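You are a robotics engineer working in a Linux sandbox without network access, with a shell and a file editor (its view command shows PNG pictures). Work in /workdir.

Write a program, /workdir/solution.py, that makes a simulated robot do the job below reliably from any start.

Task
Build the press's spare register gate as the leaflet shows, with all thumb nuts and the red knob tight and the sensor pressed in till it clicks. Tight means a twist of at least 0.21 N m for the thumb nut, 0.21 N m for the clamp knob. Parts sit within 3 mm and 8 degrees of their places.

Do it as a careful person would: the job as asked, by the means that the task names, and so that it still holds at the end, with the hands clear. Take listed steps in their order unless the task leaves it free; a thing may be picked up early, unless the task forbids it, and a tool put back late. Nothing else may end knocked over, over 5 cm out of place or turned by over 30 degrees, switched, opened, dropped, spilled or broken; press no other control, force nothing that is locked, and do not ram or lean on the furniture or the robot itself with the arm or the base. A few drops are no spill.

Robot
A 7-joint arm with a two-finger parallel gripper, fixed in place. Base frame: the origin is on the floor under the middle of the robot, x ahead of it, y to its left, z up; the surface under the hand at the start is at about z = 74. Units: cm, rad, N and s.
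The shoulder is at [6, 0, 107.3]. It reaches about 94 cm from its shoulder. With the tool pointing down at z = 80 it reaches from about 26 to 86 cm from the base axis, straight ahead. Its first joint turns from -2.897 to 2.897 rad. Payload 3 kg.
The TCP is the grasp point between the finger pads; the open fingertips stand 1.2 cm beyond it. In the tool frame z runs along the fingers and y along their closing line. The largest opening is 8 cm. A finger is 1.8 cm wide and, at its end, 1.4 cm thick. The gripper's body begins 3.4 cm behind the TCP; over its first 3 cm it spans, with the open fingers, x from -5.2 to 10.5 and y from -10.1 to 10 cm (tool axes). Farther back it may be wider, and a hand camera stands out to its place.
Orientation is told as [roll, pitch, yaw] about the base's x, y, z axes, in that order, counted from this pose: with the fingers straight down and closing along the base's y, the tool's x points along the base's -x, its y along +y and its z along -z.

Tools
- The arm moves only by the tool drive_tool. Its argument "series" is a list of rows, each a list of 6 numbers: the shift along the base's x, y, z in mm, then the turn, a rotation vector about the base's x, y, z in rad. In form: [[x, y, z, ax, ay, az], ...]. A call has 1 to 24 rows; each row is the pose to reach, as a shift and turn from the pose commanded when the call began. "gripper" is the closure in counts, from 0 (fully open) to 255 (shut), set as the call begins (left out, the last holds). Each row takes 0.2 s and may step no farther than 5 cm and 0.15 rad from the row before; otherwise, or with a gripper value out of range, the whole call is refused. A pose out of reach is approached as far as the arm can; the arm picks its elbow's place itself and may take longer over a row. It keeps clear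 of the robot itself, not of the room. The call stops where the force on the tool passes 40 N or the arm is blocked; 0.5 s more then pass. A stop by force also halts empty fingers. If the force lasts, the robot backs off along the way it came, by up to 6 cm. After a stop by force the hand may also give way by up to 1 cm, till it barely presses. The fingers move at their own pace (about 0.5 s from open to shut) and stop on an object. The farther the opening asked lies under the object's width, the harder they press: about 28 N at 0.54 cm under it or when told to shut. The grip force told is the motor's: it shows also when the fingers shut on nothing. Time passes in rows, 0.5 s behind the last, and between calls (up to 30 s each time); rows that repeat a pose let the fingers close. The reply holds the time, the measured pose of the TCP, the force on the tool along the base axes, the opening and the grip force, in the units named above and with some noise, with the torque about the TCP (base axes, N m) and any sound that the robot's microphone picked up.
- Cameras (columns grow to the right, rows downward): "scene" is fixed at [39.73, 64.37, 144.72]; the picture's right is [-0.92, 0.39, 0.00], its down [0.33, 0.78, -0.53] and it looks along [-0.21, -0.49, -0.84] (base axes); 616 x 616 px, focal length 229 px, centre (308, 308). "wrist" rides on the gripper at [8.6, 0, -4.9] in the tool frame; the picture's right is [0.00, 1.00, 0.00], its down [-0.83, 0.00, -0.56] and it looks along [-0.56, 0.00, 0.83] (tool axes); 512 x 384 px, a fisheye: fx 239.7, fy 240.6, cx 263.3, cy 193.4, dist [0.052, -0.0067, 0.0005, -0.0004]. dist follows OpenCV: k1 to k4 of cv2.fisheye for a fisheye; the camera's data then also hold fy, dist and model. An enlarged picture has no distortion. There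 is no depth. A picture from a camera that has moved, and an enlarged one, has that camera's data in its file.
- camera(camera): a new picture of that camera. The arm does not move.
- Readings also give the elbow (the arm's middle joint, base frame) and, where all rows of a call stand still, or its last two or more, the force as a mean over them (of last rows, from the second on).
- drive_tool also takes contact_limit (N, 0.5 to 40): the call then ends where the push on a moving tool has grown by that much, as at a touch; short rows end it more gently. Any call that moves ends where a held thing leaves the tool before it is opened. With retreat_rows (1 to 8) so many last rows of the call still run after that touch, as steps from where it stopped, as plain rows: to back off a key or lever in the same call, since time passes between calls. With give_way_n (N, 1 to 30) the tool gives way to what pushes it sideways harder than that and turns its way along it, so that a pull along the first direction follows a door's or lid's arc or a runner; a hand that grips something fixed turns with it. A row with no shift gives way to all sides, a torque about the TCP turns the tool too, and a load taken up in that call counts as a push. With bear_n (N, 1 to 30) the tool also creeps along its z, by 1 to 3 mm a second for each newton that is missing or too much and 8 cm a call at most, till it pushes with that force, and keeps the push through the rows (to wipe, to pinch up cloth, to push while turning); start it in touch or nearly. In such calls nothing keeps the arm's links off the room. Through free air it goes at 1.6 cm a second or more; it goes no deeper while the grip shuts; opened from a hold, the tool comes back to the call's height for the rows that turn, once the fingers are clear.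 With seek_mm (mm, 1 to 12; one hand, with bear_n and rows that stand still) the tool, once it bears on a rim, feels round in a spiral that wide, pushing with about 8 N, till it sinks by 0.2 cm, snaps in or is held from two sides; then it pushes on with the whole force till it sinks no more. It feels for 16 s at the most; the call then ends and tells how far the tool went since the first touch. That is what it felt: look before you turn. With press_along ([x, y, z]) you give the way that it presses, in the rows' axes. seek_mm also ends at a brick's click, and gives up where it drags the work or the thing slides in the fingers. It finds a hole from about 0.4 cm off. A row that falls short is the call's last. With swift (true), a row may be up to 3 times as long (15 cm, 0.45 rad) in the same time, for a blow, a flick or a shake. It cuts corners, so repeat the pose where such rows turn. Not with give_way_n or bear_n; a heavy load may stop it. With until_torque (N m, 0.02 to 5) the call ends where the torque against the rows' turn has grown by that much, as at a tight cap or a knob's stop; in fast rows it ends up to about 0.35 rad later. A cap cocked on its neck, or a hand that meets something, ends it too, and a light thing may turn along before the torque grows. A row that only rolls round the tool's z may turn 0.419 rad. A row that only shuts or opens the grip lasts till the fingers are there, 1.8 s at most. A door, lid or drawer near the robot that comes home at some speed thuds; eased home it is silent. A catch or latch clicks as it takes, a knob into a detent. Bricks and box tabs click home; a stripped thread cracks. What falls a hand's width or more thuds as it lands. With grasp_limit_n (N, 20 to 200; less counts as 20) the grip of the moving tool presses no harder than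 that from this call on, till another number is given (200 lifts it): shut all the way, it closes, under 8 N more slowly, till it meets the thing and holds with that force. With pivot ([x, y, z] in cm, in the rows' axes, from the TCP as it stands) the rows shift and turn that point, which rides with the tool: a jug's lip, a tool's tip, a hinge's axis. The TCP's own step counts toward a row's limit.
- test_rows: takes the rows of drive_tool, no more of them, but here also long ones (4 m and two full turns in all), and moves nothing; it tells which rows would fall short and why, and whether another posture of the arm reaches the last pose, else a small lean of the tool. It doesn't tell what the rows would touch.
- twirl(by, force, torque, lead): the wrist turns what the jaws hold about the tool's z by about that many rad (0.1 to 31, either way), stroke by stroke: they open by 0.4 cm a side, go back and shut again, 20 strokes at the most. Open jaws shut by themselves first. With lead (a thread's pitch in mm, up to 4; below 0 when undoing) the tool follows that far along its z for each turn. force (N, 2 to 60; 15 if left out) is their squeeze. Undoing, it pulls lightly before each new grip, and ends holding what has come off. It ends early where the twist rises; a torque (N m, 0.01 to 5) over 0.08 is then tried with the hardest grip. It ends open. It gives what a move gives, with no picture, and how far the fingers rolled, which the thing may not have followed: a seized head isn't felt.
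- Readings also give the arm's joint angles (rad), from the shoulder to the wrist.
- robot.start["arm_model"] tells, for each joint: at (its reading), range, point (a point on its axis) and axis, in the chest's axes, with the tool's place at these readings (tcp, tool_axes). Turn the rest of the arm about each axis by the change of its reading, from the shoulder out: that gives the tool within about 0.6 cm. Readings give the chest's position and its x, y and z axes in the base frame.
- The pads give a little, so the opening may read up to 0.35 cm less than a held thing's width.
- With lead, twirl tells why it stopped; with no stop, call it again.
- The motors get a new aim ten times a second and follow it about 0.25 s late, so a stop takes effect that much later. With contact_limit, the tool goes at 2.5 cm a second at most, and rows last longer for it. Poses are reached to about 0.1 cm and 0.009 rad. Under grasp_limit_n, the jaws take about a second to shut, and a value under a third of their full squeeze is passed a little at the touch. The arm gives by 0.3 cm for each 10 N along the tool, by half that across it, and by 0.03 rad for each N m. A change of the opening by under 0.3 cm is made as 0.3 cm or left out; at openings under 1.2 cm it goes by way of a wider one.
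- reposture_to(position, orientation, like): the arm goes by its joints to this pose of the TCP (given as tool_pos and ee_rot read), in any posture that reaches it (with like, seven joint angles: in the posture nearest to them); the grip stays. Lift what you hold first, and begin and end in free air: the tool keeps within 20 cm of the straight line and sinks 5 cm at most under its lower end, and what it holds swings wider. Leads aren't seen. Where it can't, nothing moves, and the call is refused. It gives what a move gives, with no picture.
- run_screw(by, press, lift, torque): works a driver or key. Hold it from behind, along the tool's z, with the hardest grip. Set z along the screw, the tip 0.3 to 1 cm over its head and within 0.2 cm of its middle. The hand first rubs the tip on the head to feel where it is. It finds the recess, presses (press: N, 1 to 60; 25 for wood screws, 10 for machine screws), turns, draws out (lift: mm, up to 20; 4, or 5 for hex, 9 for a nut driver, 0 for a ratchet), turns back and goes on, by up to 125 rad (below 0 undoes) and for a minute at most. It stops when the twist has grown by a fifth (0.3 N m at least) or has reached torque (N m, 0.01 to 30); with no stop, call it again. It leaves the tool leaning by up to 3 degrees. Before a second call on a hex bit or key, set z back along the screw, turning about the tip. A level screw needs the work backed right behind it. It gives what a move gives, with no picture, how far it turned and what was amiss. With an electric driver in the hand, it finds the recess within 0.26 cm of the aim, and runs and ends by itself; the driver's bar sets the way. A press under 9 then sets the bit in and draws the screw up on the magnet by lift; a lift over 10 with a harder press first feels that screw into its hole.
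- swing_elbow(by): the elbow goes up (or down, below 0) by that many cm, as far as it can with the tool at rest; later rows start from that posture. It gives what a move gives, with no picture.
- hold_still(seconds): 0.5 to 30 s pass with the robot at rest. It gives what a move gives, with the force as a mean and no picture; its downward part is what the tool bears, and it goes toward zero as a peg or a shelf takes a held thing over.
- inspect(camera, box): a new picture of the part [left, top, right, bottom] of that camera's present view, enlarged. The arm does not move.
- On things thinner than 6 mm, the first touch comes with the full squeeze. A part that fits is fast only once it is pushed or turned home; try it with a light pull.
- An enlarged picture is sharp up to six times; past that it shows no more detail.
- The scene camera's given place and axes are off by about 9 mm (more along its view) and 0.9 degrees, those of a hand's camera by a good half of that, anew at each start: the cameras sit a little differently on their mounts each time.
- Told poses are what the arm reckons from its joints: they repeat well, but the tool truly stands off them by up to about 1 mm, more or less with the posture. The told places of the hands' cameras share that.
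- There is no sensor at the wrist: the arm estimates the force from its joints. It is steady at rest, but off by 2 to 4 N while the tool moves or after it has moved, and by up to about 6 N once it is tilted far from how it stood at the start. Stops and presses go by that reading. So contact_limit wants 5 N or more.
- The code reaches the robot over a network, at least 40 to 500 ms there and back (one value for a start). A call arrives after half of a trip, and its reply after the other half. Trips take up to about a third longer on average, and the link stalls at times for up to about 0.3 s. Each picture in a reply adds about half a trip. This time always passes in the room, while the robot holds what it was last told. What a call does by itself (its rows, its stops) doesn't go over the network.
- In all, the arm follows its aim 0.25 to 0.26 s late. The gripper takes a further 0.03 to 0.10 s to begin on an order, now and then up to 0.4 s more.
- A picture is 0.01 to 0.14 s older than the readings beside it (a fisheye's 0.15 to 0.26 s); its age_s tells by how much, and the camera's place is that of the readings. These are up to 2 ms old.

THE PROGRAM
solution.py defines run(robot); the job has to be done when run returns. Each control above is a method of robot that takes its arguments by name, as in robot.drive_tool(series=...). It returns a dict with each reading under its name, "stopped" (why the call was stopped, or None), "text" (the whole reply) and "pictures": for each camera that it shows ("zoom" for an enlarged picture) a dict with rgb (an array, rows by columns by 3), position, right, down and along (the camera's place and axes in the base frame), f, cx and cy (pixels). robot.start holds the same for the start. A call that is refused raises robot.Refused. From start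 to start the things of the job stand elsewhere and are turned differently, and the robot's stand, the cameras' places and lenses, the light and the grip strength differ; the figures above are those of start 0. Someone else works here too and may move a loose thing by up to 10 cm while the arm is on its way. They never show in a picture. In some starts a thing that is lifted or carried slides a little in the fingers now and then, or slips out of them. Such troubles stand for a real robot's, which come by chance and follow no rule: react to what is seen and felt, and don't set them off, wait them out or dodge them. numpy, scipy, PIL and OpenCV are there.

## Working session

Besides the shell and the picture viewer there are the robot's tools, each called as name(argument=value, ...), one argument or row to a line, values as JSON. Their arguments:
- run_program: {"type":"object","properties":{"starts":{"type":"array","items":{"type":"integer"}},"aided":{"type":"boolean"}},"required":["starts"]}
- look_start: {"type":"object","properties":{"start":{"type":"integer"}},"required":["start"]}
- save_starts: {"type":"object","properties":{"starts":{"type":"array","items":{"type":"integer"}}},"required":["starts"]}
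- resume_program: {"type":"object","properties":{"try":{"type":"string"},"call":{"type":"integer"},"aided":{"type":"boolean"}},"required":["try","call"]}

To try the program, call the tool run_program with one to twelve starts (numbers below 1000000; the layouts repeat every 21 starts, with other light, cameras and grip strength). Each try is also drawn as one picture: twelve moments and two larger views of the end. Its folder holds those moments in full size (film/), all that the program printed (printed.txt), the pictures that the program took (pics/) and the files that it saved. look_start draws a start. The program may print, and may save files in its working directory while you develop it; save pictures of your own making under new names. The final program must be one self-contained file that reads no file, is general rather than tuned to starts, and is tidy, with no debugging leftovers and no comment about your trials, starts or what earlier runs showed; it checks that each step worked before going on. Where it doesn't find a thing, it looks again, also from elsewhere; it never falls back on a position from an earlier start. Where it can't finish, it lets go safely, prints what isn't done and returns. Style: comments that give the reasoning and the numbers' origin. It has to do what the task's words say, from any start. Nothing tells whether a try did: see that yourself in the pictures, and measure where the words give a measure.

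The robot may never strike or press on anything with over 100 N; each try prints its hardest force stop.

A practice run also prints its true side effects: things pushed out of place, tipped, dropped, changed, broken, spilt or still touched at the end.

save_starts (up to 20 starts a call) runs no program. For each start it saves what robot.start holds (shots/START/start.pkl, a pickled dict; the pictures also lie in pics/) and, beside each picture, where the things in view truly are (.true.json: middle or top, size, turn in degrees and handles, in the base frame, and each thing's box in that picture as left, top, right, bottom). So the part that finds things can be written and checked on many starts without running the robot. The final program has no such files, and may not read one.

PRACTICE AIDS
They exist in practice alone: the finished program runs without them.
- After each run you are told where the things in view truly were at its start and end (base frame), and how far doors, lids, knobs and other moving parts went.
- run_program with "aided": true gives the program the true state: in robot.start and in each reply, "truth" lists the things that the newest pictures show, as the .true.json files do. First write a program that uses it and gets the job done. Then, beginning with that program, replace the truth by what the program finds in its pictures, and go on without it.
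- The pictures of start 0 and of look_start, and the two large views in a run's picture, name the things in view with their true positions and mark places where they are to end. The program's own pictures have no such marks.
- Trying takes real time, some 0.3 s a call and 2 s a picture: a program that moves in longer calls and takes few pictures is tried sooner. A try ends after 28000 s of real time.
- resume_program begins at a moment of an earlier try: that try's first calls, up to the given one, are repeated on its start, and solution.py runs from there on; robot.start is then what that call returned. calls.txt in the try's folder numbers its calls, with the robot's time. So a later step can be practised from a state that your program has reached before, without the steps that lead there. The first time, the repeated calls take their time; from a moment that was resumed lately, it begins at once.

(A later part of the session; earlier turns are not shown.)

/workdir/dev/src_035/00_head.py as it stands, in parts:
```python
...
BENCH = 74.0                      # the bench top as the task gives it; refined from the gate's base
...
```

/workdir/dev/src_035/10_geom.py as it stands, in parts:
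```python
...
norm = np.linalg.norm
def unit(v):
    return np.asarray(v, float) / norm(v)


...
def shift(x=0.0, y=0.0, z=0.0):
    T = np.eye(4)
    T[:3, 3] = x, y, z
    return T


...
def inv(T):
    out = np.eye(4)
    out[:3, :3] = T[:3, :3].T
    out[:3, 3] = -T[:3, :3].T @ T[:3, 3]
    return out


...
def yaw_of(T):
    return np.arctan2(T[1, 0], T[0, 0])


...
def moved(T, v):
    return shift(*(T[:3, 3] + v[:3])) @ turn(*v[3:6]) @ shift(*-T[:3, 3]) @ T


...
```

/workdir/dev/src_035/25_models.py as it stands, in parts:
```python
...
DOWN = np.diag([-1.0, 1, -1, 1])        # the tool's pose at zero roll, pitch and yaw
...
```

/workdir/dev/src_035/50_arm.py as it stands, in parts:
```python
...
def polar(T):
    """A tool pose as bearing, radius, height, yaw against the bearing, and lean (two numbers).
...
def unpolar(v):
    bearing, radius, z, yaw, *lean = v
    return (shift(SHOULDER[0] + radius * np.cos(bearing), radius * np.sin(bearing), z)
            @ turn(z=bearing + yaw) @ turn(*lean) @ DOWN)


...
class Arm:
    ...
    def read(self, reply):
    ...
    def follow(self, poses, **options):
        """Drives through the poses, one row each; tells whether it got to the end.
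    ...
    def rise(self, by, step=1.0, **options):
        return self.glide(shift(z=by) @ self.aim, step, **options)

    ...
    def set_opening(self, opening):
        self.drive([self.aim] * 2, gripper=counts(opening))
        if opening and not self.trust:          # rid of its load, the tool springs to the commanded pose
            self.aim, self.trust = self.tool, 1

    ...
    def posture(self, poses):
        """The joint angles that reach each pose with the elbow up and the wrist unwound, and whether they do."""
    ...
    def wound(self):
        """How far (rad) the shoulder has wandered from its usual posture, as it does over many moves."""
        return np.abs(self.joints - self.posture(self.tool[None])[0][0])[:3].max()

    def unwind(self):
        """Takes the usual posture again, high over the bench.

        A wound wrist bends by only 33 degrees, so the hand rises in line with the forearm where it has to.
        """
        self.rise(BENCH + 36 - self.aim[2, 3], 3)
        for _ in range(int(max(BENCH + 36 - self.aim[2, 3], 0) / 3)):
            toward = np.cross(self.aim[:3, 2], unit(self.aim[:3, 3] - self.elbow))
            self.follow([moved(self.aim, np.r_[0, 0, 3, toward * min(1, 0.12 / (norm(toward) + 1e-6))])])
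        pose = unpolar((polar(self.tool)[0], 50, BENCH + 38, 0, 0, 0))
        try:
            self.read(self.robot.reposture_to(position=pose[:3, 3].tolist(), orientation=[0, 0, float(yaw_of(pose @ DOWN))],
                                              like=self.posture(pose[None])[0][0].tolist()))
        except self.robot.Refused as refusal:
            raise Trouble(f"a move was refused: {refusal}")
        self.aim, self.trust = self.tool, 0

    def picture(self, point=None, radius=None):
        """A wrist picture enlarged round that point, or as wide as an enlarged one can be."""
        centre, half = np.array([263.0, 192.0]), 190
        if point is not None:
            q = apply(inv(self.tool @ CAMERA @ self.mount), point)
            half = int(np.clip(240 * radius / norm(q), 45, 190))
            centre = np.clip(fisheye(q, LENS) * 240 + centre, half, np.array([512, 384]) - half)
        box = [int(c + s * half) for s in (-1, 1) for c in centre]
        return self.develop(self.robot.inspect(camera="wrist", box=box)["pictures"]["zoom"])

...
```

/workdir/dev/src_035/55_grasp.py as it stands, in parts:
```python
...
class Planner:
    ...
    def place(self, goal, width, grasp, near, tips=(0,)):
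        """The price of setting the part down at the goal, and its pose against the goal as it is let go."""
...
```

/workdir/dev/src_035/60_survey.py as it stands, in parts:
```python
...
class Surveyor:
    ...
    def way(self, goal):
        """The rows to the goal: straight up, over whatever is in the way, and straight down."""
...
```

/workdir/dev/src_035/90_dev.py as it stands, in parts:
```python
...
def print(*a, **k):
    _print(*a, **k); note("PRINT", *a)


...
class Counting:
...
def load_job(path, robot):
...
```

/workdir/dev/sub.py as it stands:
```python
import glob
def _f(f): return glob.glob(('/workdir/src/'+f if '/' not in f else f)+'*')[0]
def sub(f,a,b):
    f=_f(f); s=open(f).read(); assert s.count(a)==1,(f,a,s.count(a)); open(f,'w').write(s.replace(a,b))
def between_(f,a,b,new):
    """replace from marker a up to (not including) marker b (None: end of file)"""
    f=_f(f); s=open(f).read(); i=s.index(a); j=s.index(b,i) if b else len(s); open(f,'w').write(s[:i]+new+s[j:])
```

```bash
cd /workdir && cat src/70_job.py src/90_dev.py; cat dev/build.sh
```

```text
# ---------------------------------------------------------------- the job
LEAD = 0.125 / (2 * np.pi)      # cm per rad, measured on the studs
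TWIST = 0.35                    # N m: the 0.21 asked for, and the error of the arm's reading
# How far over its seat a part is let go: nuts where they meet the thread, the sensor on its catch.
WAITING = {NUT: 0.85, KNOB: 0.85, SENSOR: 0.3}
ATTEMPTS = 8                    # for each step


class Job(Handler):
    def __init__(self, robot):
        super().__init__(robot)
        self.built = {}                 # seat's name: the thing in it
        self.done = set()               # the seats whose parts are also made fast, where they need to be

    def carrier(self, seat):
        return self.scene.base if seat.on is None else self.built[seat.on]

    def goal(self, seat):
        return self.carrier(seat).pose @ seat.pose

    def note_seated(self, seat, thing):
        thing.seated, self.built[seat.name] = True, thing

    def forget(self, seat):
        """The part counts as loose again."""
        self.built.pop(seat.name).seated = False
        self.done.discard(seat.name)

    def sits(self, seat, thing, pics, home=False):
        """Measures the thing in these pictures, and tells whether they show it in that seat, or right `home`."""
        if not pics:
            return False
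        goal, blockers = self.goal(seat), self.scene.blockers(thing)
        pose, support = refit(thing.shape, thing.pose, pics, np.array([0.1, 0.1, 0.07, 0.02, 0.02, 0.02]),
                              (0.25, 0.25, 1.3, 0, 0, 0), blockers)
        x, y, z = apply(pose, thing.shape.middle) - apply(goal, thing.shape.middle)
        colour = self.scene.colour_match(thing.kind, pose, pics, blockers)
        note("sits", seat.name, support, colour, np.array([x, y, z]), between(goal, pose)[3:], truly(Thing(thing.kind, pose)))  # DEV
        show("sits", pics, [Thing(thing.kind, pose)])  # DEV
        high = 0.25 + (0 if home else WAITING.get(seat.kind, 0))
        # The task allows 3 mm and 8 degrees.
        if support < 0.5 or colour < 0.2 or np.hypot(x, y) > 0.3 or not -0.3 < z < high or norm(between(goal, pose)[3:5]) > 0.14:
            return False
        thing.pose = pose
        return True

    def confirm(self, seat, thing, pics, home=False):
        """Like sits, but in doubt it looks again from other sides."""
        return self.sits(seat, thing, pics, home) or self.sits(seat, thing, self.examine(thing), home)

    def insert(self, seat):
        """Brings the part in the hand over its seat, lowers it in and lets go."""
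        arm, scene, thing, carrier = self.arm, self.scene, self.held, self.carrier(seat)
        self.spot = self.goal(seat)[:3, 3]
        for _ in range(4):
            planner, grip = Planner(arm, scene, thing), self.grip
            if seat.kind in SCREWED:
                price, spin, stroke = planner.arc(self.goal(seat), self.width, inv(grip))
            else:
                price, spin = planner.place(self.goal(seat), self.width, inv(grip), arm.tool)
            if price == np.inf:
                raise Trouble(f"the {thing.kind.name} lies badly in the hand")
            self.travel(shift(z=seat.entry + 1.0) @ self.goal(seat) @ spin @ inv(grip))
            pics = [self.check_grip()]
            if displacement(thing.shape, grip, self.grip) > 0.3:
                continue
            # The seat is measured from where the part was, so that the camera's errors cancel.
            pics.append(arm.picture())
            seen, support = fit(carrier.shape, carrier.pose, pics, np.array([0.1, 0.1, 0.05, 0.002, 0.002, 0.004]),
                                (0.25, 0.15, 0.08, 0.08), scene.blockers(carrier))
            goal = seen @ seat.pose @ spin
            note("carrier", support, goal[:3, 3] - (self.goal(seat) @ spin)[:3, 3], between(carrier.pose, seen)[3:])  # DEV
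            show("hover", pics, [thing, Thing(carrier.kind, seen)])  # DEV
            arm.glide(shift(z=seat.entry + 0.25) @ goal @ inv(self.grip), 0.3, rest=2)
            if self.lower(shift(z=WAITING.get(seat.kind, 0)) @ goal, 0.2):
                break
        else:
            raise Trouble(f"the {thing.kind.name} does not go in")
        if seat.kind in SCREWED:            # a first stroke under a light push starts it on the thread
            arm.drive(arm.rolls(stroke), bear_n=6)
        self.let_go(0 if seat.kind in SCREWED else 3)
        thing.pose = shift(z=WAITING.get(seat.kind, 0)) @ goal @ inv(spin)
        if not self.confirm(seat, thing, [arm.picture(thing.middle, min(thing.shape.size / 2 + 2, 9))]):
            raise Trouble(f"the {thing.kind.name} is not in its seat")
        self.note_seated(seat, thing)

    def tighten(self, seat):
        """Runs the nut down stroke by stroke, in the arc that the towers leave free, until it is tight.

        The pads slip round a nut at 0.35 to 0.55 N m, by the grip's strength: more than is asked for,
        and less than harms the thread.  The twist is felt only roughly; so when it has risen three times,
        a last round of strokes turns through all the thread that a picture may still show, and 2 rad more.
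        """
        arm, thing, goal = self.arm, self.built[seat.name], self.goal(seat)
        (_, _, z), _, width, _ = HOLDS[thing.kind][0]
        grasp = shift(z=z + 0.55) @ DOWN
        price, spin, stroke = Planner(arm, self.scene, thing).arc(goal, width, grasp)
        if price == np.inf:
            raise Trouble(f"there is no room to turn the {seat.name}")
        start, height = goal @ spin @ grasp, max(thing.pose[2, 3] - goal[2, 3], 0)
        if norm((arm.tool - shift(z=height) @ start)[:3, 3]) > 0.6:
            arm.set_opening(width + 2 * PLAY)
            self.travel(shift(z=height) @ start)
        rises, turned, ahead, last = 0, 0, 10, False
        while turned < 100:                 # well over twice the thread's length
            back = polar(arm.aim)[3] - polar(start)[3]
            arm.follow(arm.rolls(back) + [shift(z=height) @ start], gripper=counts(width + 2 * PLAY))
            if ahead <= 0 or rises == 3:
                thing.pose = shift(z=height) @ goal
                if not self.sits(seat, thing, [arm.picture(thing.middle, 3)]):
                    self.forget(seat)
                    raise Trouble(f"the {seat.name} is not on its stud")
                height = max(thing.pose[2, 3] - goal[2, 3], 0)
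                if last:
                    break
                last, rises = rises == 3 and height < 0.25, rises % 3
                ahead = height / LEAD + 2 if last else 10
            before = arm.tool
            if turned > 10 and height > 0.7:            # it has not taken the thread yet
                arm.set_opening(0)
                arm.drive(arm.rolls(stroke), bear_n=6)
            else:
                arm.drive(arm.rolls(stroke), gripper=255, until_torque=2 * TWIST if last else TWIST)
            rolled, risen = abs(between(before, arm.tool)[5]), "torque" in (arm.stopped or "")
            if arm.stopped or rises or last: note("  stroke", rolled, (arm.stopped or "")[-75:-40], arm.force, arm.torque[2], arm.opening, height)  # DEV
            rises += risen and not last and height < 0.3 and arm.opening > width - 0.45
            height, turned = max(height - LEAD * rolled, 0), turned + max(rolled, 0.5)
            ahead -= max(rolled, 1.5 * risen)
            start = shift(*0.3 * (arm.tool - start)[:2, 3]) @ start        # the stud pulls the hand to its axis
        arm.set_opening(width + 2 * PLAY)
        note("  tight", int(last), height, turned, stroke)  # DEV
        arm.rise(3)
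        if not last or height > 0.25:
            raise Trouble(f"the {seat.name} does not come tight")

    def press(self, seat):
        """Pushes the sensor home with the shut fingertips, a little harder each time until it clicks."""
        arm, thing, goal = self.arm, self.built[seat.name], self.goal(seat)
        grasp = shift(z=thing.shape.high[2] + 1.2) @ DOWN
        price, spin = Planner(arm, self.scene, thing).place(goal, 0, grasp, arm.tool)
        if price == np.inf:
            raise Trouble("the hand cannot get over the sensor")
        tool = goal @ spin @ grasp
        arm.set_opening(0)
        self.travel(shift(z=0.8) @ tool)
        for push in (14, 23, 31):           # no push fit takes over 30 N
            touched = not arm.glide(shift(z=-1.3) @ tool, 0.08, contact_limit=push)
            note("pressed", push, between(tool, arm.tool), arm.force, arm.sounds)  # DEV
            arm.glide(shift(z=0.8) @ tool, 1.0, rest=1)
            if not touched or any("snap" in sound or "click" in sound for sound in arm.sounds):
                break
        arm.glide(shift(z=3) @ tool, 1.0, rest=2)
        thing.pose = goal
        if not (touched and self.confirm(seat, thing, [arm.picture(thing.middle, 4)], True)):
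            self.forget(seat)
            raise Trouble("the sensor did not go home")

    def choose(self, seat):
        """The next move toward that seat, or None if the fingers cannot get at a part for it."""
        arm, scene, goal = self.arm, self.scene, self.goal(seat)
        planners = [Planner(arm, scene, thing) for thing in scene.loose([seat.kind])]
        plan = min(filter(None, (p.carry(p.thing.pose, goal) for p in planners)), key=lambda p: p.price, default=None)
        if plan is None or plan.price > DETOUR:
            plan = next(filter(None, (p.detour(goal) for p in planners)), plan)
        # First of all, parts are moved that lie on the base, or that this step would shut in.
        later = copy.copy(scene)
        later.things = scene.things + [Thing(seat.kind, goal)]
        for thing in scene.loose():
            if not (plan and plan.thing is thing) and norm((thing.middle - goal[:3, 3])[:2]) < 12 + seat.kind.shape.size / 2:
                planner, effort = Planner(arm, scene, thing), Planner(arm, later, thing).effort(thing.pose)
                if scene.on_base(thing) or (effort > DETOUR and effort > planner.effort(thing.pose) + 1):
                    if away := planner.cheapest(thing.pose, planner.stages()):
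                        return away
        return plan

    def install(self, seat):
        for _ in range(8):
            if seat.name in self.built:
                break
            if not self.scene.loose([seat.kind]):
                raise Lost(f"no {seat.kind.name} is in sight")
            plan = self.choose(seat)
            if plan is None:
                self.dislodge(self.scene.loose([seat.kind])[0])
                continue
            note("plan", plan.thing.kind.name, plan.price, plan.thing.middle, "pitch", np.degrees(np.arccos(-(plan.thing.pose @ plan.grasp)[2, 2])), plan.stage is not None and plan.stage[:3, 3])  # DEV
            if not self.take(plan):
                continue
            if plan.stage is None:
                self.insert(seat)
            elif not self.set_down(plan.stage):
                self.put_away()
        if seat.name not in self.built:
            raise Trouble(f"no {seat.kind.name} came to lie so that it could be put in")
        self.spot = self.goal(seat)[:3, 3]
        if seat.kind in SCREWED:
            self.tighten(seat)
        if seat.kind is SENSOR:
            self.press(seat)
        self.done.add(seat.name)

    def free_hand(self):
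        """Leaves the hand empty and out of touch."""
        self.track()
        if self.held is not None and not self.holding():
            self.spot = self.held.middle
            self.scene.things.remove(self.held)
            self.held = None
        self.arm.rise(4, contact_limit=15)
        if self.held is not None:
            thing = self.held
            self.put_away()
            self.spot = thing.middle

    def recover(self, seat):
        """After a mishap: frees the hand and finds out where things are now, looking ever more widely."""
        scene, goal = self.scene, self.goal(seat)
        self.free_hand()
        self.arm.set_opening(8)
        if self.spot is not None:
            at_seat = seat.name not in self.built and norm((self.spot - goal[:3, 3])[:2]) < 3
            if at_seat and scene.missing(seat.kind):
                scene.things.append(Thing(seat.kind, goal))         # it may have fallen into its seat
            for thing in scene.loose():
                if norm((thing.middle - self.spot)[:2]) < 3:
                    pics = self.examine(thing)
                    if at_seat and thing.kind is seat.kind and self.sits(seat, thing, pics):
                        return self.note_seated(seat, thing)
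                    self.verify(thing, pics)
            self.look_round(self.spot)
        self.search()

    def persist(self, seat):
        lost = 0
        for attempt in range(ATTEMPTS):
            try:
                if attempt:
                    self.recover(seat)
                return self.install(seat)
            except Trouble as trouble:
                print(f"{seat.name}: {trouble}")
                lost += isinstance(trouble, Lost)
            if lost == 2:               # two full searches have not turned it up
                break
        raise Trouble(f"the {seat.name} failed {attempt + 1} times")

    def review(self):
        """Looks the gate over; tells whether the parts that nothing shuts in are all still in their seats."""
        middle = apply(self.scene.base.pose, (0, 0, 6))
        self.arm.set_opening(8)
        pics = self.look_at(middle, 30, 16, [(side, 0.25) for side in AROUND])
        for seat in SEATS:
            thing = self.built[seat.name]
            if seat.kind in (FINGER, NUT, SENSOR, PAD, KNOB) and not self.confirm(seat, thing, pics, True):
                print(f"{seat.name}: it is no longer right home")
                self.done.discard(seat.name)
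                if not self.sits(seat, thing, pics):
                    self.forget(seat)
        return len(self.done) == len(SEATS)

    def build(self):
        self.survey(self.find_base())
        self.search()
        for _ in range(2):
            for seat in SEATS:
                if seat.name not in self.done:
                    checkpoint(self, seat.name)  # DEV
                    self.persist(seat)
            checkpoint(self, "review")  # DEV
            if self.review():
                break

    def withdraw(self):
        """Puts down whatever the hand still holds, and leaves it well over the gate."""
        arm = self.arm
        try:
            self.free_hand()
        except Trouble as trouble:
            print(trouble)
            if self.held is not None:       # the nearest support is the safest
                self.touch_down(shift(z=self.scene.bench - arm.aim[2, 3]) @ arm.aim)
        arm.rise(max(BENCH + 30 - arm.tool[2, 3], 1), 2.5)


def run(robot):
    job = Job(robot)
    job = resumed(job)  # DEV
    try:
        job.build()
    except Trouble as trouble:
        print(f"Stopped: {trouble}.")
    job.withdraw()
    left = [seat.name for seat in SEATS if seat.name not in job.done]
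    print(f"Not done: {', '.join(left)}." if left else "The gate is built.")


# ---- development only
import copyreg, io, os, pickle, time, glob
from PIL import Image
np.set_printoptions(suppress=True, linewidth=220, precision=3)
KINDS = {k.name: k for k in list(globals().values()) if isinstance(k, Kind)}
STATE = dict(calls=0, time=0.0, shown=0, t0=time.time())


_print = print


def note(*a):
    with open("log.txt", "a") as f:
        _print(f"[{STATE['calls']} {STATE['time']:.0f}s]", *[round(float(x), 3) if isinstance(x, (float, np.floating)) else x for x in a], file=f)


def print(*a, **k):
    _print(*a, **k); note("PRINT", *a)


def truly(thing):
    ts = [t for t in STATE.get("truth") or [] if t["name"] == thing.kind.name]
    if not ts: return ""
    t = min(ts, key=lambda t: norm(t["centre"] - thing.middle))
    return f"T{np.round(t['centre'] - thing.middle, 2)} {t.get('tilt')}"


def show(name, pics, things):
    ims = []
    for p in pics:
        im = p.rgb.copy()
        for t in things:
            P, _ = t.shape.outline(apply(inv(t.pose), p.eye), 4 / p.scale(t.middle))
            W = apply(t.pose, P)
            u = p.project(W[apply(inv(p.pose), W)[:, 2] > 1])
            u = np.round(u[p.inside(u)]).astype(int)
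            im[u[:, 1], u[:, 0]] = (255, 0, 255)
        ims.append(im)
    Image.fromarray(np.hstack(ims)).save(f"v{STATE['calls']:03d}_{name}.jpg", quality=92)


class Counting:
    def __init__(self, robot):
        self.inner, self.start, self.Refused = robot, robot.start, robot.Refused

    def __getattr__(self, name):
        def call(**k):
            r = getattr(self.inner, name)(**k)
            STATE["calls"] += 1
            if r.get("truth"): STATE["truth"] = r["truth"]["things"] if isinstance(r["truth"], dict) else r["truth"]
            for l in r.get("text", "").splitlines():
                if l.startswith("heard"): print(STATE["calls"], l)
            if r.get("stopped") and "as was asked" not in r["stopped"] and "amount asked" not in r["stopped"] and "it sank" not in r["stopped"]: note("STOP", r["stopped"])
            STATE["time"] = r.get("time", STATE["time"])
            return r
        return call


class Saver(pickle.Pickler):
    def persistent_id(self, o):
        if isinstance(o, Kind): return ("kind", o.name)
        if isinstance(o, Shape): return ("shape", next(k.name for k in KINDS.values() if k.shape is o))
        if isinstance(o, Counting): return ("robot", "")
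        if isinstance(o, type) and o.__name__ in ("Thing", "Scene", "Arm", "Job", "Plan", "Seat"): return ("class", o.__name__)


def checkpoint(job, name):
    note("=====", name, f"real {time.time() - STATE['t0']:.0f}s")
    with open(f"state{STATE['calls']:03d}.pkl", "wb") as f:
        Saver(f).dump((STATE["calls"], job))


_Job = Job


def load_job(path, robot):
    class Loader(pickle.Unpickler):
        def persistent_load(self, pid):
            return {"kind": lambda n: KINDS[n], "shape": lambda n: KINDS[n].shape, "robot": lambda n: robot,
                    "class": lambda n: globals()[n]}[pid[0]](pid[1])
    STATE["calls"], job = Loader(open(path, "rb")).load()
    job.arm.__dict__.setdefault("joints", [0]*7); job.__dict__.setdefault("done", set(job.built)); job.__dict__.setdefault("spot", None); job.arm.__dict__.setdefault("sounds", []); job.scene.__dict__.setdefault("misses", []); [t.__dict__.setdefault("studied", False) for t in job.scene.things]
    return job


def resumed(job):
    return job


_run = run


def run(robot):
    global resumed, Job
    robot = Counting(robot)
    if "arm_model" not in robot.start or robot.start.get("time", 0) > 0:
        job = load_job(open("/workdir/dev/resume.txt").read().strip(), robot)
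        Job = lambda r: job
        job.find_base = lambda: None
        real_survey = job.survey
        def first(pics=()):
            del job.survey, job.find_base
        job.survey = first
    try:
        _run(robot)
    except SystemExit:
        note("exit")
    except Exception:
        import traceback; print(traceback.format_exc()[-900:])
    print(f"real {time.time() - STATE['t0']:.0f}s")
    Job = _Job
#!/bin/bash
cd /workdir
if [ "$1" = final ]; then cat src/[0-8]*.py | grep -v '# DEV$' > solution.py; else cat src/[0-9]*.py > solution.py; fi
python -m py_compile solution.py && rm -rf __pycache__; wc -l solution.py
```

```bash
cd /workdir && sed -n 285,345p runs/035_start24/log.txt | cut -c1-260
```

```text
[625 1235s] down None [ 0.034 -0.012 -0.009  0.003  0.     0.001] [-1.8  2.   2.6]
[626 1236s] shut 2.1 2.2 [-1.9  2.3  2.3] 25.3
[628 1238s] in hand 0.649 [-0.034  0.037 -0.006] 0.001 2.1 
[631 1249s] in hand 0.767 [ 0.017  0.005 -0.242] -0.014 2.08 
[632 1249s] carrier 0.755 [0.021 0.165 0.105] [-0.001 -0.002  0.001]
[634 1253s] lowered False [-0.004 -0.009  2.627  0.001  0.005 -0.004] [-1.4  0.9  3.6]
[635 1253s] in hand 0.738 [0.009 0.    0.011] -0.014 2.08 
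[636 1258s] sought stopped in row 2: it [-0.084 -0.129 -0.103  0.003  0.     0.004] [-1.2  2.   3.6]
[639 1261s] sits sheet sensor 0.666 0.881 [-0.029  0.099  0.324] [-0.016  0.001  0.001] 
[642 1270s] pressed 14 [ 0.045  0.078  0.313  0.001 -0.003  0.001] [-1.3  1.1  1.7] []
[644 1271s] PRINT 644 heard: snap
[644 1276s] pressed 23 [-0.045 -0.022  0.183 -0.004  0.005  0.001] [-1.2  0.3  2.5] ['heard: snap']
[647 1278s] sits sheet sensor 0.985 0.783 [0.001 0.051 0.016] [ 0.004 -0.013 -0.   ] 
[647 1278s] ===== jogger pad real 1193s
[647 1278s] plan jogger pad 0.839 [31.356 24.064 75.044] pitch 15.007 False
[650 1283s] far 0.991 [-0.12   0.019  0.028  0.001 -0.     0.017]
[652 1285s] near 0.987 [-0.128 -0.005  0.093 -0.    -0.     0.016] low 0.138 
[653 1288s] down None [ 0.01   0.017  0.01   0.    -0.002 -0.   ] [-0.9  2.3 -0.6]
[654 1290s] shut 1.74 1.8 [-1.   2.3 -0.5] 24.7
[656 1291s] in hand 0.939 [ 0.025 -0.021 -0.016] 0.004 1.74 
[657 1296s] unwind True [ 1.169  0.635  0.346  1.915  2.37  -0.531 -1.843] [ 1.303 51.66  81.604 -0.514 -0.001 -0.265]
[665 1305s] PRINT jogger pad: a move was refused: it found no way there; nothing moved
[667 1307s] in hand 0.877 [ 0.005 -0.006 -0.311] 0.031 1.74 
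[668 1307s] STOP stopped in row 16: the held thing left the tool; the commanded pose is now the measured one
[668 1313s] PRINT jogger pad: the arm did not get where it should: stopped in row 16: the held thing left the tool; the commanded pose is now the measured one
[670 1317s] unwind first [ 2.576 -0.73  -2.025  2.147  2.068 -0.574 -2.683]
[683 1341s] maybe jogger pad 0.86
[690 1363s]   study 0.912 0.912 [-0.002  0.001 -0.001  0.005 -0.004 -0.   ]
[690 1363s] verify jogger pad [ -6.043 -28.986   0.855] [ -5.962 -28.969   0.898] [-0.  1.  0.] 0.912 
[690 1363s] plan jogger pad 4.536 [49.965 23.018 74.836] pitch 44.978 [52.106 18.028 73.946]
[694 1388s] far 0.945 [-0.031  0.005  0.039 -0.    -0.     0.   ]
[696 1391s] near 0.991 [-0.052  0.014  0.066 -0.003  0.    -0.   ] low 0.101 
[697 1394s] down None [ 0.03  -0.003  0.005  0.002  0.002 -0.001] [-1.1  1.6  2. ]
[698 1395s] shut 4.98 5.0 [-1.   1.6  1.9] 24.6
[699 1395s] STOP stopped in row 5: the held thing left the tool; the commanded pose is now the measured one
[699 1396s] PRINT jogger pad: the jogger pad slipped out of the hand
[707 1412s] maybe jogger pad 0.874
[714 1435s]   study 0.957 0.956 [ 0.     0.003  0.003  0.009 -0.     0.   ]
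[714 1435s] verify jogger pad [ -6.247 -29.324   0.88 ] [ -6.257 -29.264   0.911] [0.    1.    0.001] 0.956 
[714 1435s] plan jogger pad 4.506 [49.968 22.601 74.849] pitch 44.958 [52.106 18.028 73.946]
[718 1461s] far 0.918 [-0.006  0.012  0.022 -0.    -0.    -0.003]
[720 1463s] near 0.981 [-0.036  0.033  0.042 -0.004  0.    -0.003] low 0.092 
[721 1466s] down None [ 0.005 -0.004  0.039  0.001 -0.002  0.005] [-1.6  1.9  3.1]
[722 1467s] shut 4.98 5.0 [-1.9  1.4  2.6] 24.5
[724 1469s] in hand 0.99 [-0.024 -0.012  0.06 ] -0.002 4.98 
[727 1479s] in hand 0.975 [ 0.035 -0.007 -0.004] 0.009 4.98 
[728 1482s] set down stopped in row 7: the force on the tool changed by as much as was asked; the commanded pose now lies on the row's line, as far along as the tool got [ 0.029  0.014  0.098 -0.003 -0.    -0.   ]
[730 1485s] plan jogger pad 0.351 [52.106 18.028 75.046] pitch 15.0 False
[733 1491s] far 0.991 [ 0.013 -0.183  0.05  -0.     0.    -0.016]
[735 1493s] near 0.984 [ 0.024 -0.184  0.075  0.     0.003 -0.016] low 0.114 
[736 1496s] down None [-0.014  0.007  0.017 -0.002 -0.003 -0.001] [-0.7  0.3  1. ]
[737 1498s] shut 1.74 1.8 [-0.7  0.5  1. ] 25.3
[739 1499s] in hand 0.972 [-0.014 -0.036  0.014] 0.005 1.74 
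[742 1507s] in hand 0.927 [-0.005  0.001 -0.005] 0.008 1.74 
[743 1507s] carrier 0.825 [-0.09  -0.035  0.081] [-0.    -0.     0.003]
[745 1512s] lowered True [ 0.058  0.06   0.034 -0.002 -0.001  0.   ] [-1.1  1.1  3.6]
[748 1515s] sits jogger pad 0.914 0.95 [-0.039 -0.022  0.114] [ 0.002 -0.003 -0.001] 
[748 1515s] ===== side guide real 1393s
[748 1515s] plan side guide 0.832 [39.035 19.747 74.675] pitch 0.002 False
[752 1524s] far 0.987 [ 0.031  0.161 -0.011  0.    -0.     0.002]
[754 1526s] near 0.963 [ 0.027  0.198  0.034 -0.001  0.001  0.001] low 0.106 
```

```bash
cd /workdir && sed -n 655,674p runs/035_start24/calls.txt | cut -c1-330; grep -c "unwind" runs/035_*/log.txt; grep -h "unwind" runs/03[0-5]_*/log.txt | cut -c1-200 | tail -40; ls runs/035_start24 | head -50 | tr '\n' ' '; cat dev/ex.sh
```

```text
655 1291.3 s drive_tool
656 1291.5 s inspect
657 1296.2 s drive_tool
658 1297.5 s drive_tool
659 1298.6 s drive_tool
660 1299.5 s drive_tool
661 1300.4 s drive_tool
662 1301.7 s drive_tool
663 1302.6 s drive_tool
664 1303.5 s drive_tool
665 1304.7 s drive_tool
666 1307.2 s drive_tool
667 1307.8 s inspect
668 1312.8 s drive_tool
669 1315.2 s drive_tool
670 1316.7 s drive_tool
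671 1318.1 s drive_tool
672 1319.0 s drive_tool
673 1319.9 s drive_tool
674 1321.0 s drive_tool
runs/035_start21/log.txt:0
runs/035_start22/log.txt:0
runs/035_start24/log.txt:2
runs/035_start29/log.txt:0
runs/035_start35/log.txt:0
runs/035_start37/log.txt:1
runs/035_start39/log.txt:0
runs/035_start40/log.txt:0
[126 502s] unwind first [ 1.888  0.742 -1.422  2.505  1.115  0.908  0.461]
[160 194s] unwind first [-0.021  0.442  1.21   2.121 -0.836  0.867 -1.703]
[657 1296s] unwind True [ 1.169  0.635  0.346  1.915  2.37  -0.531 -1.843] [ 1.303 51.66  81.604 -0.514 -0.001 -0.265]
[670 1317s] unwind first [ 2.576 -0.73  -2.025  2.147  2.068 -0.574 -2.683]
[706 1622s] unwind first [-1.756 -0.318  2.025  2.897 -0.756  0.332 -0.571]
calls.txt film film.png log.txt pics printed.txt solution.py state026.pkl state055.pkl state140.pkl state269.pkl state286.pkl state305.pkl state322.pkl state339.pkl state356.pkl state373.pkl state392.pkl state418.pkl state435.pkl state452.pkl state469.pkl state529.pkl state603.pkl state647.pkl state748.pkl state769.pkl state859.pkl v031_take.jpg v032_gone.jpg v038_verify.jpg v043_take.jpg v047_hand.jpg v049_hand.jpg v050_hover.jpg v055_sits.jpg v060_take.jpg v064_hand.jpg v067_hand.jpg v068_hover.jpg v074_sits.jpg v088_sits.jpg v101_sits.jpg v114_sits.jpg v127_sits.jpg v138_sits.jpg v145_take.jpg v149_hand.jpg v151_hand.jpg v152_hover.jpg #!/bin/bash
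cd /workdir; cat src/[0-9]*.py dev/$1.py > solution.py; python -m py_compile solution.py && rm -rf __pycache__
```

```bash
cd /workdir && grep -h -B3 -A2 "STOP.*40 N\|STOP.*force" runs/035_start{21,29,35,37}/log.txt | cut -c1-230 | head -90
```

```text
[630 1231s] sits right bridge nut 0.794 0.789 [-0.093 -0.013  0.092] [ 0.003 -0.005  0.   ] 
[631 1235s]   stroke 2.986  [-0.8 -1.6 -0.3] 0.22 2.67 0.092
[633 1242s]   stroke 2.994  [ 0.2 -3.  -0.4] 0.46 2.67 0.033
[635 1245s] STOP stopped in row 5: the force on the tool passed its limit at 40 N (the readings are from after the stop); the commanded pose is now the measured one
[635 1246s]   stroke 0.798 adings are from after the stop); th [ 1.4 -0.2 -0.8] -0.07 2.66 0
[637 1248s] sits right bridge nut 0.785 0.777 [-0.084 -0.085  0.07 ] [ 0.001 -0.005  0.   ] 
--
[817 1572s] sits clamp knob 0.881 0.935 [-0.062  0.045  0.064] [-0.001 -0.003  0.   ] 
[818 1574s]   stroke 0.486 torque grew by the amount asked; th [ 0.  -1.3 -0.3] -0.11 3.1 0.064
[820 1578s]   stroke 1.494  [-0.5  0.7  0.5] 0.07 3.06 0.055
[822 1580s] STOP stopped in row 4: the force on the tool passed its limit at 40 N (the readings are from after the stop); the commanded pose is now the measured one
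[822 1582s]   stroke 0.607 adings are from after the stop); th [-0.6 -1.   0.8] -0.02 3.1 0.025
[824 1586s]   stroke 1.485 torque grew by the amount asked; th [1.6 0.4 0.9] 0.06 3.04 0.013
--
[54 147s] far 1.0 [ 0.046  0.04   0.043  0.    -0.    -0.001]
[56 148s] near 0.999 [ 0.025  0.031  0.104  0.001 -0.001  0.   ] low 0.058 
[57 151s] down None [-0.028  0.041  0.022 -0.002  0.004 -0.003] [ 0.6  1.1 -0.2]
[58 151s] STOP stopped in row 1: the force on the tool passed its limit at 40 N (the readings are from after the stop); the commanded pose is now the measured one
[58 152s] shut 0.0 2.8 [0.4 1.2 0.6] 33.7
[59 153s] PRINT head stop bar: the fingers did not get hold of the head stop bar
--
[611 1113s]   stroke 0.023 torque grew by the amount asked; th [ 3.5  2.2 -1.6] -0.13 2.66 0.065
[613 1114s] sits right bridge nut 0.799 0.752 [ 0.    -0.009  0.048] [ 0.002 -0.001 -0.   ] 
[614 1116s]   stroke 0.117 torque grew by the amount asked; th [-1.4 -0.1  1.5] -0.07 2.69 0.048
[616 1117s] STOP stopped in row 4: the force on the tool passed its limit at 40 N (the readings are from after the stop); the commanded pose is now the measured one
[616 1119s]   stroke 0.509 adings are from after the stop); th [-0.9  0.3  1.6] 0.26 2.66 0.045
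[618 1125s]   stroke 2.993  [ 1.6  2.6 -0.9] 0.13 2.69 0.035
--
[176 396s] sits left bar nut 0.741 0.781 [-0.014  0.071  0.124] [ 0. -0. -0.] 
[177 399s]   stroke 1.793  [0.5 0.8 0.1] 0.44 2.73 0.124
[179 403s]   stroke 1.801  [-2.  -1.3 -0.2] 0.27 2.73 0.088
[181 406s] STOP stopped in row 6: the force on the tool passed its limit at 40 N (the readings are from after the stop); the commanded pose is now the measured one
[181 409s]   stroke 1.352 adings are from after the stop); th [0.  2.3 0.4] -0.08 2.73 0.052
[183 413s]   stroke 1.794  [-0.6 -0.3  0. ] 0.33 2.7 0.025
--
[591 1121s]   stroke 0.258 torque grew by the amount asked; th [ 2.7 -0.2 -1. ] -0.02 2.7 0.08
[593 1123s] sits left bridge nut 0.807 0.781 [0.008 0.043 0.08 ] [ 0.004 -0.005  0.   ] 
[594 1126s]   stroke 2.995  [ 0.4 -0.7 -0.5] 0.2 2.73 0.08
[596 1129s] STOP stopped in row 7: the force on the tool passed its limit at 40 N (the readings are from after the stop); the commanded pose is now the measured one
[596 1132s]   stroke 1.386 adings are from after the stop); th [-0.1  1.4 -0.4] 0.17 2.7 0.021
[598 1137s]   stroke 2.994  [-1.  -1.6  2.5] 0.25 2.73 0
--
[494 1061s]   stroke 0.465 torque grew by the amount asked; th [ 2.3 -1.7  1.8] 0.04 2.7 0.029
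[496 1063s] sits left bridge nut 0.866 0.754 [0.033 0.049 0.03 ] [-0.003 -0.003  0.   ] 
[497 1067s]   stroke 2.996  [ 1.7 -1.9  1. ] 0.34 2.67 0.03
[499 1070s] STOP stopped in row 6: the force on the tool passed its limit at 40 N (the readings are from after the stop); the commanded pose is now the measured one
[499 1072s]   stroke 1.045 adings are from after the stop); th [-1.4 -1.5  3.1] 0.38 2.7 0
[501 1074s] sits left bridge nut 0.881 0.726 [0.009 0.034 0.053] [-0.001 -0.     0.   ] 
```

```bash
cd /workdir && cat > dev/eunw.py <<'EOF'


def run(robot):
    s = robot.start
    print(np.array(s["joint angles"]), s["tool_pos"], s["ee_rot"], s["gripper_width"])
    job = load_job("/workdir/runs/035_start24/state647.pkl", Counting(robot))
    arm = job.arm
    arm.read(s); arm.aim = arm.tool
    print(polar(arm.tool), arm.wound())
    b = polar(arm.tool)[0]
    for radius, z, yaw in [(50, 38, 0), (50, 38, 1.5), (50, 38, -1.2), (50, 46, 0), (60, 38, 0), (42, 38, 0), (50, 30, 0), (60, 30, 0), (42, 30, 0), (60, 46, 0)]:
        pose = unpolar((b, radius, BENCH + z, yaw, 0, 0))
        try:
            r = robot.reposture_to(position=pose[:3, 3].tolist(), orientation=[0, 0, float(yaw_of(pose @ DOWN))], like=arm.posture(pose[None])[0][0].tolist())
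            print("ok", radius, z, yaw, np.array(r["joint angles"]), r["time"], r["stopped"], r["gripper_width"])
            break
        except robot.Refused as e:
            print("no", radius, z, yaw, e)
EOF
dev/ex.sh eunw
```

```text
(no output)
```

resume_program(
  try="035_start24",
  call=665,
)

```text
start 24: the program ran to its end; ended at 1307 s after 10 calls; force stops 0; side effects: gate jogger is still touched; picture: runs/036_start24/film.png
truly, at the start (base frame, cm): drive roller middle [16.0, 70.4, 76.6], turned 37.0 degrees; pinch roller middle [12.4, 75.2, 76.6], turned 37.0 degrees; bridge bar middle [10.3, 43.1, 74.6], turned -42.0 degrees; head stop bar middle [22.5, 64.7, 74.7], turned 41.0 degrees; stop finger middle [55.1, 39.4, 76.6], turned -44.0 degrees; stop finger middle [59.1, 35.5, 76.6], turned -44.0 degrees; stop finger middle [63.2, 31.6, 76.6], turned -44.0 degrees; stop finger middle [67.2, 27.8, 76.6], turned -44.0 degrees; bearing block middle [49.0, 20.1, 76.2], turned 152.0 degrees; pinch spring middle [44.7, 24.5, 75.0], turned 85.0 degrees; bearing block middle [68.2, 46.4, 76.2], turned -38.0 degrees; pinch spring middle [43.3, 28.2, 75.0], turned 117.0 degrees; side guide middle [39.1, 19.9, 74.7], turned 112.0 degrees; jogger pad middle [31.3, 24.2, 75.1], turned -12.0 degrees; clamp knob middle [59.2, 44.7, 74.8], turned -148.0 degrees; sheet sensor middle [56.6, 0.9, 75.1], turned -169.0 degrees
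truly, at the end (base frame, cm): drive roller middle [33.6, 47.7, 76.4], turned -45.0 degrees; pinch roller middle [33.7, 47.7, 78.8], turned -45.0 degrees; bridge bar middle [32.2, 46.4, 85.5], turned -45.0 degrees; head stop bar middle [38.4, 52.5, 76.7], turned -45.0 degrees; stop finger middle [39.8, 51.1, 78.0], turned -45.0 degrees; stop finger middle [37.0, 53.9, 78.0], turned -45.0 degrees; stop finger middle [34.1, 56.7, 78.0], turned -45.0 degrees; bearing block middle [25.9, 55.5, 81.6], turned -135.0 degrees; pinch spring middle [41.4, 40.0, 83.8], turned 114.0 degrees; bearing block middle [41.3, 40.0, 81.6], turned 135.0 degrees; pinch spring middle [25.9, 55.5, 83.8], turned 132.0 degrees; side guide middle [39.1, 19.9, 74.7], turned 112.0 degrees; jogger pad middle [19.8, 50.4, 100.2], turned -37.0 degrees; clamp knob middle [59.2, 44.7, 74.8], turned -148.0 degrees; sheet sensor middle [30.9, 45.1, 85.9], turned -81.0 degrees; thumb nut middle [46.0, 44.8, 78.2], turned -113.0 degrees
[ 1.543  0.002 -0.077  2.278  2.402 -0.19  -1.822] [19.73, 49.78, 100.99] [0.366, -0.647, 0.707] 1.74
[  1.302  51.639 100.99   -0.471   0.313  -0.66 ] 0.48722053753265104
no 50 38 0 it found no way there; nothing moved
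no 50 38 1.5 it found no way there; nothing moved
no 50 38 -1.2 it found no way there; nothing moved
no 50 46 0 it found no way there; nothing moved
no 60 38 0 it found no way there; nothing moved
no 42 38 0 it found no way there; nothing moved
no 50 30 0 it found no way there; nothing moved
no 60 30 0 it found no way there; nothing moved
no 42 30 0 it found no way there; nothing moved
no 60 46 0 it found no way there; nothing moved
```

```bash
cd /workdir && cat > dev/eunw.py <<'EOF'


def run(robot):
    s = robot.start
    job = load_job("/workdir/runs/035_start24/state647.pkl", Counting(robot))
    arm = job.arm
    arm.read(s); arm.aim = arm.tool
    print(arm.limits.T)
    b = polar(arm.tool)[0]
    def attempt(tag, like=True):
        pose = unpolar((b, 50, BENCH + 38, 0, 0, 0))
        try:
            k = dict(like=arm.posture(pose[None])[0][0].tolist()) if like else {}
            r = robot.reposture_to(position=pose[:3, 3].tolist(), orientation=[0, 0, float(yaw_of(pose @ DOWN))], **k)
            print("ok", tag, np.array(r["joint angles"]), r["time"], r["stopped"], r["gripper_width"], k)
            return True
        except robot.Refused as e:
            print("no", tag, e)
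    for i in range(6):
        toward = np.cross(arm.aim[:3, 2], unit(arm.aim[:3, 3] - arm.elbow))
        ok = arm.follow([moved(arm.aim, np.r_[0, 0, 3, toward * min(1, 0.12 / (norm(toward) + 1e-6))])])
        print(ok, np.array(arm.joints), polar(arm.tool), arm.elbow, toward)
        if attempt(i): return
    attempt("nolike", False)
EOF
dev/ex.sh eunw
```

```text
(no output)
```

resume_program(
  try="035_start24",
  call=665,
)

```text
start 24: the program ran to its end; ended at 1315 s after 13 calls; force stops 0; side effects: gate jogger is still touched; picture: runs/037_start24/film.png
truly, at the start (base frame, cm): drive roller middle [16.0, 70.4, 76.6], turned 37.0 degrees; pinch roller middle [12.4, 75.2, 76.6], turned 37.0 degrees; bridge bar middle [10.3, 43.1, 74.6], turned -42.0 degrees; head stop bar middle [22.5, 64.7, 74.7], turned 41.0 degrees; stop finger middle [55.1, 39.4, 76.6], turned -44.0 degrees; stop finger middle [59.1, 35.5, 76.6], turned -44.0 degrees; stop finger middle [63.2, 31.6, 76.6], turned -44.0 degrees; stop finger middle [67.2, 27.8, 76.6], turned -44.0 degrees; bearing block middle [49.0, 20.1, 76.2], turned 152.0 degrees; pinch spring middle [44.7, 24.5, 75.0], turned 85.0 degrees; bearing block middle [68.2, 46.4, 76.2], turned -38.0 degrees; pinch spring middle [43.3, 28.2, 75.0], turned 117.0 degrees; side guide middle [39.1, 19.9, 74.7], turned 112.0 degrees; jogger pad middle [31.3, 24.2, 75.1], turned -12.0 degrees; clamp knob middle [59.2, 44.7, 74.8], turned -148.0 degrees; sheet sensor middle [56.6, 0.9, 75.1], turned -169.0 degrees
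truly, at the end (base frame, cm): drive roller middle [33.6, 47.7, 76.4], turned -45.0 degrees; pinch roller middle [33.7, 47.7, 78.8], turned -45.0 degrees; bridge bar middle [32.2, 46.4, 85.5], turned -45.0 degrees; head stop bar middle [38.4, 52.5, 76.7], turned -45.0 degrees; stop finger middle [42.6, 48.3, 78.0], turned -45.0 degrees; side guide middle [39.1, 19.9, 74.7], turned 112.0 degrees; jogger pad middle [20.0, 50.6, 118.6], turned -38.0 degrees; clamp knob middle [59.2, 44.7, 74.8], turned -148.0 degrees; sheet sensor middle [30.9, 45.1, 85.9], turned -81.0 degrees; thumb nut middle [46.0, 44.8, 78.2], turned -113.0 degrees; thumb nut middle [24.3, 57.0, 86.9], turned -54.0 degrees; thumb nut middle [42.9, 38.5, 86.9], turned -120.0 degrees; thumb nut middle [30.7, 60.1, 78.2], turned 59.0 degrees
[[-2.862 -1.728 -2.862  0.105 -2.862 -0.576 -3.648]
 [ 2.862  1.728  2.862  3.037  2.862  3.124  2.077]]
True [ 0.473 -0.164  0.984  2.36   2.34  -0.054 -1.682] [  1.302  51.694 103.97   -0.465   0.364  -0.77 ] [2.3, 5.79, 139.19] [ 0.118 -0.037 -0.001]
no 0 it found no way there; nothing moved
True [ 0.363 -0.297  1.086  2.354  2.435 -0.042 -1.691] [  1.301  51.676 106.99   -0.501   0.357  -0.862] [-1.81, 4.81, 138.59] [ 0.063 -0.064 -0.048]
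no 1 it found no way there; nothing moved
True [ 0.325 -0.41   1.121  2.346  2.475 -0.049 -1.665] [  1.303  51.611 110.     -0.531   0.345  -0.944] [-5.2, 4.11, 137.69] [ 0.055 -0.06  -0.047]
no 2 it found no way there; nothing moved
True [ 0.302 -0.513  1.129  2.335  2.499 -0.051 -1.634] [  1.303  51.608 113.03   -0.554   0.342  -1.029] [-8.09, 3.4, 136.61] [ 0.057 -0.055 -0.039]
no 3 it found no way there; nothing moved
True [ 0.3   -0.571  1.086  2.293  2.686 -0.065 -1.817] [  1.303  51.616 115.98   -0.576   0.35   -1.108] [-9.39, 2.88, 136.01] [ 0.059 -0.052 -0.032]
no 4 it found no way there; nothing moved
True [ 0.309 -0.609  1.033  2.255  2.801 -0.08  -1.941] [  1.303  51.668 119.05   -0.588   0.362  -1.17 ] [-10.11, 2.28, 135.6] [ 0.051 -0.038 -0.014]
no 5 it found no way there; nothing moved
no nolike it found no way there; nothing moved
```

```bash
cd /workdir && cat > dev/eunw.py <<'EOF'


def run(robot):
    s = robot.start
    job = load_job("/workdir/runs/035_start24/state647.pkl", Counting(robot))
    arm = job.arm
    arm.read(s); arm.aim = arm.tool
    b = polar(arm.tool)[0]
    def attempt(tag, pose, like=True):
        try:
            k = dict(like=arm.posture(pose[None])[0][0].tolist()) if like else {}
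            e = Rotation.from_matrix((pose @ inv(DOWN))[:3, :3]).as_euler("xyz")
            r = robot.reposture_to(position=pose[:3, 3].tolist(), orientation=e.tolist(), **k)
            print("ok", tag, np.array(r["joint angles"]), r["time"], r["stopped"], r["gripper_width"])
            arm.read(r); arm.aim = arm.tool
            return True
        except robot.Refused as e:
            print("no", tag, e)
    attempt("same", shift(z=2) @ arm.tool, False)
    attempt("same like", shift(z=2) @ arm.tool)
    pose = unpolar((b, 50, BENCH + 38, 0, 0, 0))
    attempt("goal", pose)
    arm.set_opening(8)
    attempt("open", pose)
EOF
dev/ex.sh eunw
```

```text
(no output)
```

resume_program(
  try="035_start24",
  call=665,
)

```text
start 24: the program ran to its end; ended at 1315 s after 5 calls; force stops 0; side effects: none; picture: runs/038_start24/film.png
truly, at the start (base frame, cm): drive roller middle [16.0, 70.4, 76.6], turned 37.0 degrees; pinch roller middle [12.4, 75.2, 76.6], turned 37.0 degrees; bridge bar middle [10.3, 43.1, 74.6], turned -42.0 degrees; head stop bar middle [22.5, 64.7, 74.7], turned 41.0 degrees; stop finger middle [55.1, 39.4, 76.6], turned -44.0 degrees; stop finger middle [59.1, 35.5, 76.6], turned -44.0 degrees; stop finger middle [63.2, 31.6, 76.6], turned -44.0 degrees; stop finger middle [67.2, 27.8, 76.6], turned -44.0 degrees; bearing block middle [49.0, 20.1, 76.2], turned 152.0 degrees; pinch spring middle [44.7, 24.5, 75.0], turned 85.0 degrees; bearing block middle [68.2, 46.4, 76.2], turned -38.0 degrees; pinch spring middle [43.3, 28.2, 75.0], turned 117.0 degrees; side guide middle [39.1, 19.9, 74.7], turned 112.0 degrees; jogger pad middle [31.3, 24.2, 75.1], turned -12.0 degrees; clamp knob middle [59.2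, 44.7, 74.8], turned -148.0 degrees; sheet sensor middle [56.6, 0.9, 75.1], turned -169.0 degrees
truly, at the end (base frame, cm): drive roller middle [33.6, 47.7, 76.4], turned -45.0 degrees; pinch roller middle [33.7, 47.7, 78.8], turned -45.0 degrees; bridge bar middle [32.2, 46.4, 85.5], turned -45.0 degrees; head stop bar middle [38.4, 52.5, 76.7], turned -45.0 degrees; stop finger middle [39.8, 51.1, 78.0], turned -45.0 degrees; stop finger middle [42.6, 48.3, 78.0], turned -45.0 degrees; stop finger middle [37.0, 53.9, 78.0], turned -45.0 degrees; stop finger middle [34.1, 56.7, 78.0], turned -45.0 degrees; bearing block middle [25.9, 55.5, 81.6], turned -135.0 degrees; pinch spring middle [41.4, 40.0, 83.8], turned 114.0 degrees; bearing block middle [41.3, 40.0, 81.6], turned 135.0 degrees; side guide middle [39.1, 19.9, 74.7], turned 112.0 degrees; jogger pad middle [28.5, 39.7, 78.7], turned -18.0 degrees; clamp knob middle [59.2, 44.7, 74.8], turned -148.0 degrees; sheet sensor middle [30.9, 45.1, 85.9], turned -81.0 degrees; thumb nut middle [46.0, 44.8, 78.2], turned -113.0 degrees
ok same [ 0.963 -0.148  0.529  2.611  1.014 -0.103 -0.363] 1307.4 None 1.74
ok same like [ 1.194 -0.213  0.094  2.7   -0.086 -0.079  0.546] 1309.8 None 1.74
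ok goal [ 1.269 -0.178  0.03   2.143  0.005  1.175 -0.003] 1312.6 None 1.74
648 heard: thud
ok open [ 1.271 -0.178  0.03   2.143  0.005  1.173 -0.003] 1315.3 None 7.98
```

```bash
cd /workdir && python - <<'EOF'
exec(open('dev/sub.py').read())
between_('50','    def unwind(self):','    def picture(self', '''    def reposture(self, pose):
        """Goes to the pose by the joints, into the usual posture; tells whether the arm found a way."""
        angles = Rotation.from_matrix((pose @ DOWN)[:3, :3]).as_euler("xyz")
        try:
            self.read(self.robot.reposture_to(position=pose[:3, 3].tolist(), orientation=angles.tolist(),
                                              like=self.posture(pose[None])[0][0].tolist()))
        except self.robot.Refused:
            return False
        self.aim, self.trust = self.tool, 0
        return True

    def unwind(self):
        """Takes the usual posture again, high over the bench, if there is a way to it.

        A wound wrist bends by only 33 degrees, so the hand rises in line with the forearm where it has to.
        """
        self.rise(BENCH + 36 - self.aim[2, 3], 3)
        for _ in range(int(max(BENCH + 36 - self.aim[2, 3], 0) / 3)):
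            toward = np.cross(self.aim[:3, 2], unit(self.aim[:3, 3] - self.elbow))
            self.follow([moved(self.aim, np.r_[0, 0, 3, toward * min(1, 0.12 / (norm(toward) + 1e-6))])])
        usual = unpolar((polar(self.tool)[0], 50, BENCH + 38, 0, 0, 0))
        # Where that is too wide a swing, the joints first unwind with the tool in its place.
        if not self.reposture(usual) and self.reposture(shift(z=2) @ self.tool):
            self.reposture(usual)

''')
EOF
cat > dev/eunw.py <<'EOF'


def run(robot):
    s = robot.start
    job = load_job("/workdir/runs/035_start24/state647.pkl", Counting(robot))
    arm = job.arm
    arm.read(s); arm.aim = arm.tool
    r = arm.reposture
    def rep(pose):
        ok = r(pose); print(ok, np.array(arm.joints), polar(arm.tool), arm.opening); return ok
    arm.reposture = rep
    arm.unwind()
EOF
dev/ex.sh eunw; grep -n "^DOWN" src/*.py
```

```text
src/25_models.py:118:DOWN = np.diag([-1.0, 1, -1, 1])        # the tool's pose at zero roll, pitch and yaw
```

resume_program(
  try="035_start24",
  call=657,
)

```text
start 24: the program ran to its end; ended at 1305 s after 10 calls; force stops 0; side effects: gate jogger is still touched; picture: runs/039_start24/film.png
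truly, at the start (base frame, cm): drive roller middle [16.0, 70.4, 76.6], turned 37.0 degrees; pinch roller middle [12.4, 75.2, 76.6], turned 37.0 degrees; bridge bar middle [10.3, 43.1, 74.6], turned -42.0 degrees; head stop bar middle [22.5, 64.7, 74.7], turned 41.0 degrees; stop finger middle [55.1, 39.4, 76.6], turned -44.0 degrees; stop finger middle [59.1, 35.5, 76.6], turned -44.0 degrees; stop finger middle [63.2, 31.6, 76.6], turned -44.0 degrees; stop finger middle [67.2, 27.8, 76.6], turned -44.0 degrees; bearing block middle [49.0, 20.1, 76.2], turned 152.0 degrees; pinch spring middle [44.7, 24.5, 75.0], turned 85.0 degrees; bearing block middle [68.2, 46.4, 76.2], turned -38.0 degrees; pinch spring middle [43.3, 28.2, 75.0], turned 117.0 degrees; side guide middle [39.1, 19.9, 74.7], turned 112.0 degrees; jogger pad middle [31.3, 24.2, 75.1], turned -12.0 degrees; clamp knob middle [59.2, 44.7, 74.8], turned -148.0 degrees; sheet sensor middle [56.6, 0.9, 75.1], turned -169.0 degrees
truly, at the end (base frame, cm): drive roller middle [33.6, 47.7, 76.4], turned -45.0 degrees; pinch roller middle [33.7, 47.7, 78.8], turned -45.0 degrees; bridge bar middle [32.2, 46.4, 85.5], turned -45.0 degrees; head stop bar middle [38.4, 52.5, 76.7], turned -45.0 degrees; stop finger middle [39.8, 51.1, 78.0], turned -45.0 degrees; stop finger middle [37.0, 53.9, 78.0], turned -45.0 degrees; stop finger middle [34.1, 56.7, 78.0], turned -45.0 degrees; bearing block middle [25.9, 55.5, 81.6], turned -135.0 degrees; pinch spring middle [41.4, 40.0, 83.8], turned 114.0 degrees; bearing block middle [41.3, 40.0, 81.6], turned 135.0 degrees; pinch spring middle [25.9, 55.5, 83.8], turned 132.0 degrees; side guide middle [39.1, 19.9, 74.7], turned 112.0 degrees; jogger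 pad middle [19.7, 50.3, 99.7], turned -37.0 degrees; clamp knob middle [59.2, 44.7, 74.8], turned -148.0 degrees; sheet sensor middle [30.9, 45.1, 85.9], turned -81.0 degrees; thumb nut middle [46.0, 44.8, 78.2], turned -113.0 degrees
False [ 1.557  0.01  -0.082  2.283  2.368 -0.195 -1.782] [  1.303  51.572 100.53   -0.476   0.305  -0.651] 1.74
False [ 1.557  0.01  -0.082  2.283  2.368 -0.195 -1.782] [  1.303  51.572 100.53   -0.476   0.305  -0.651] 1.74
```

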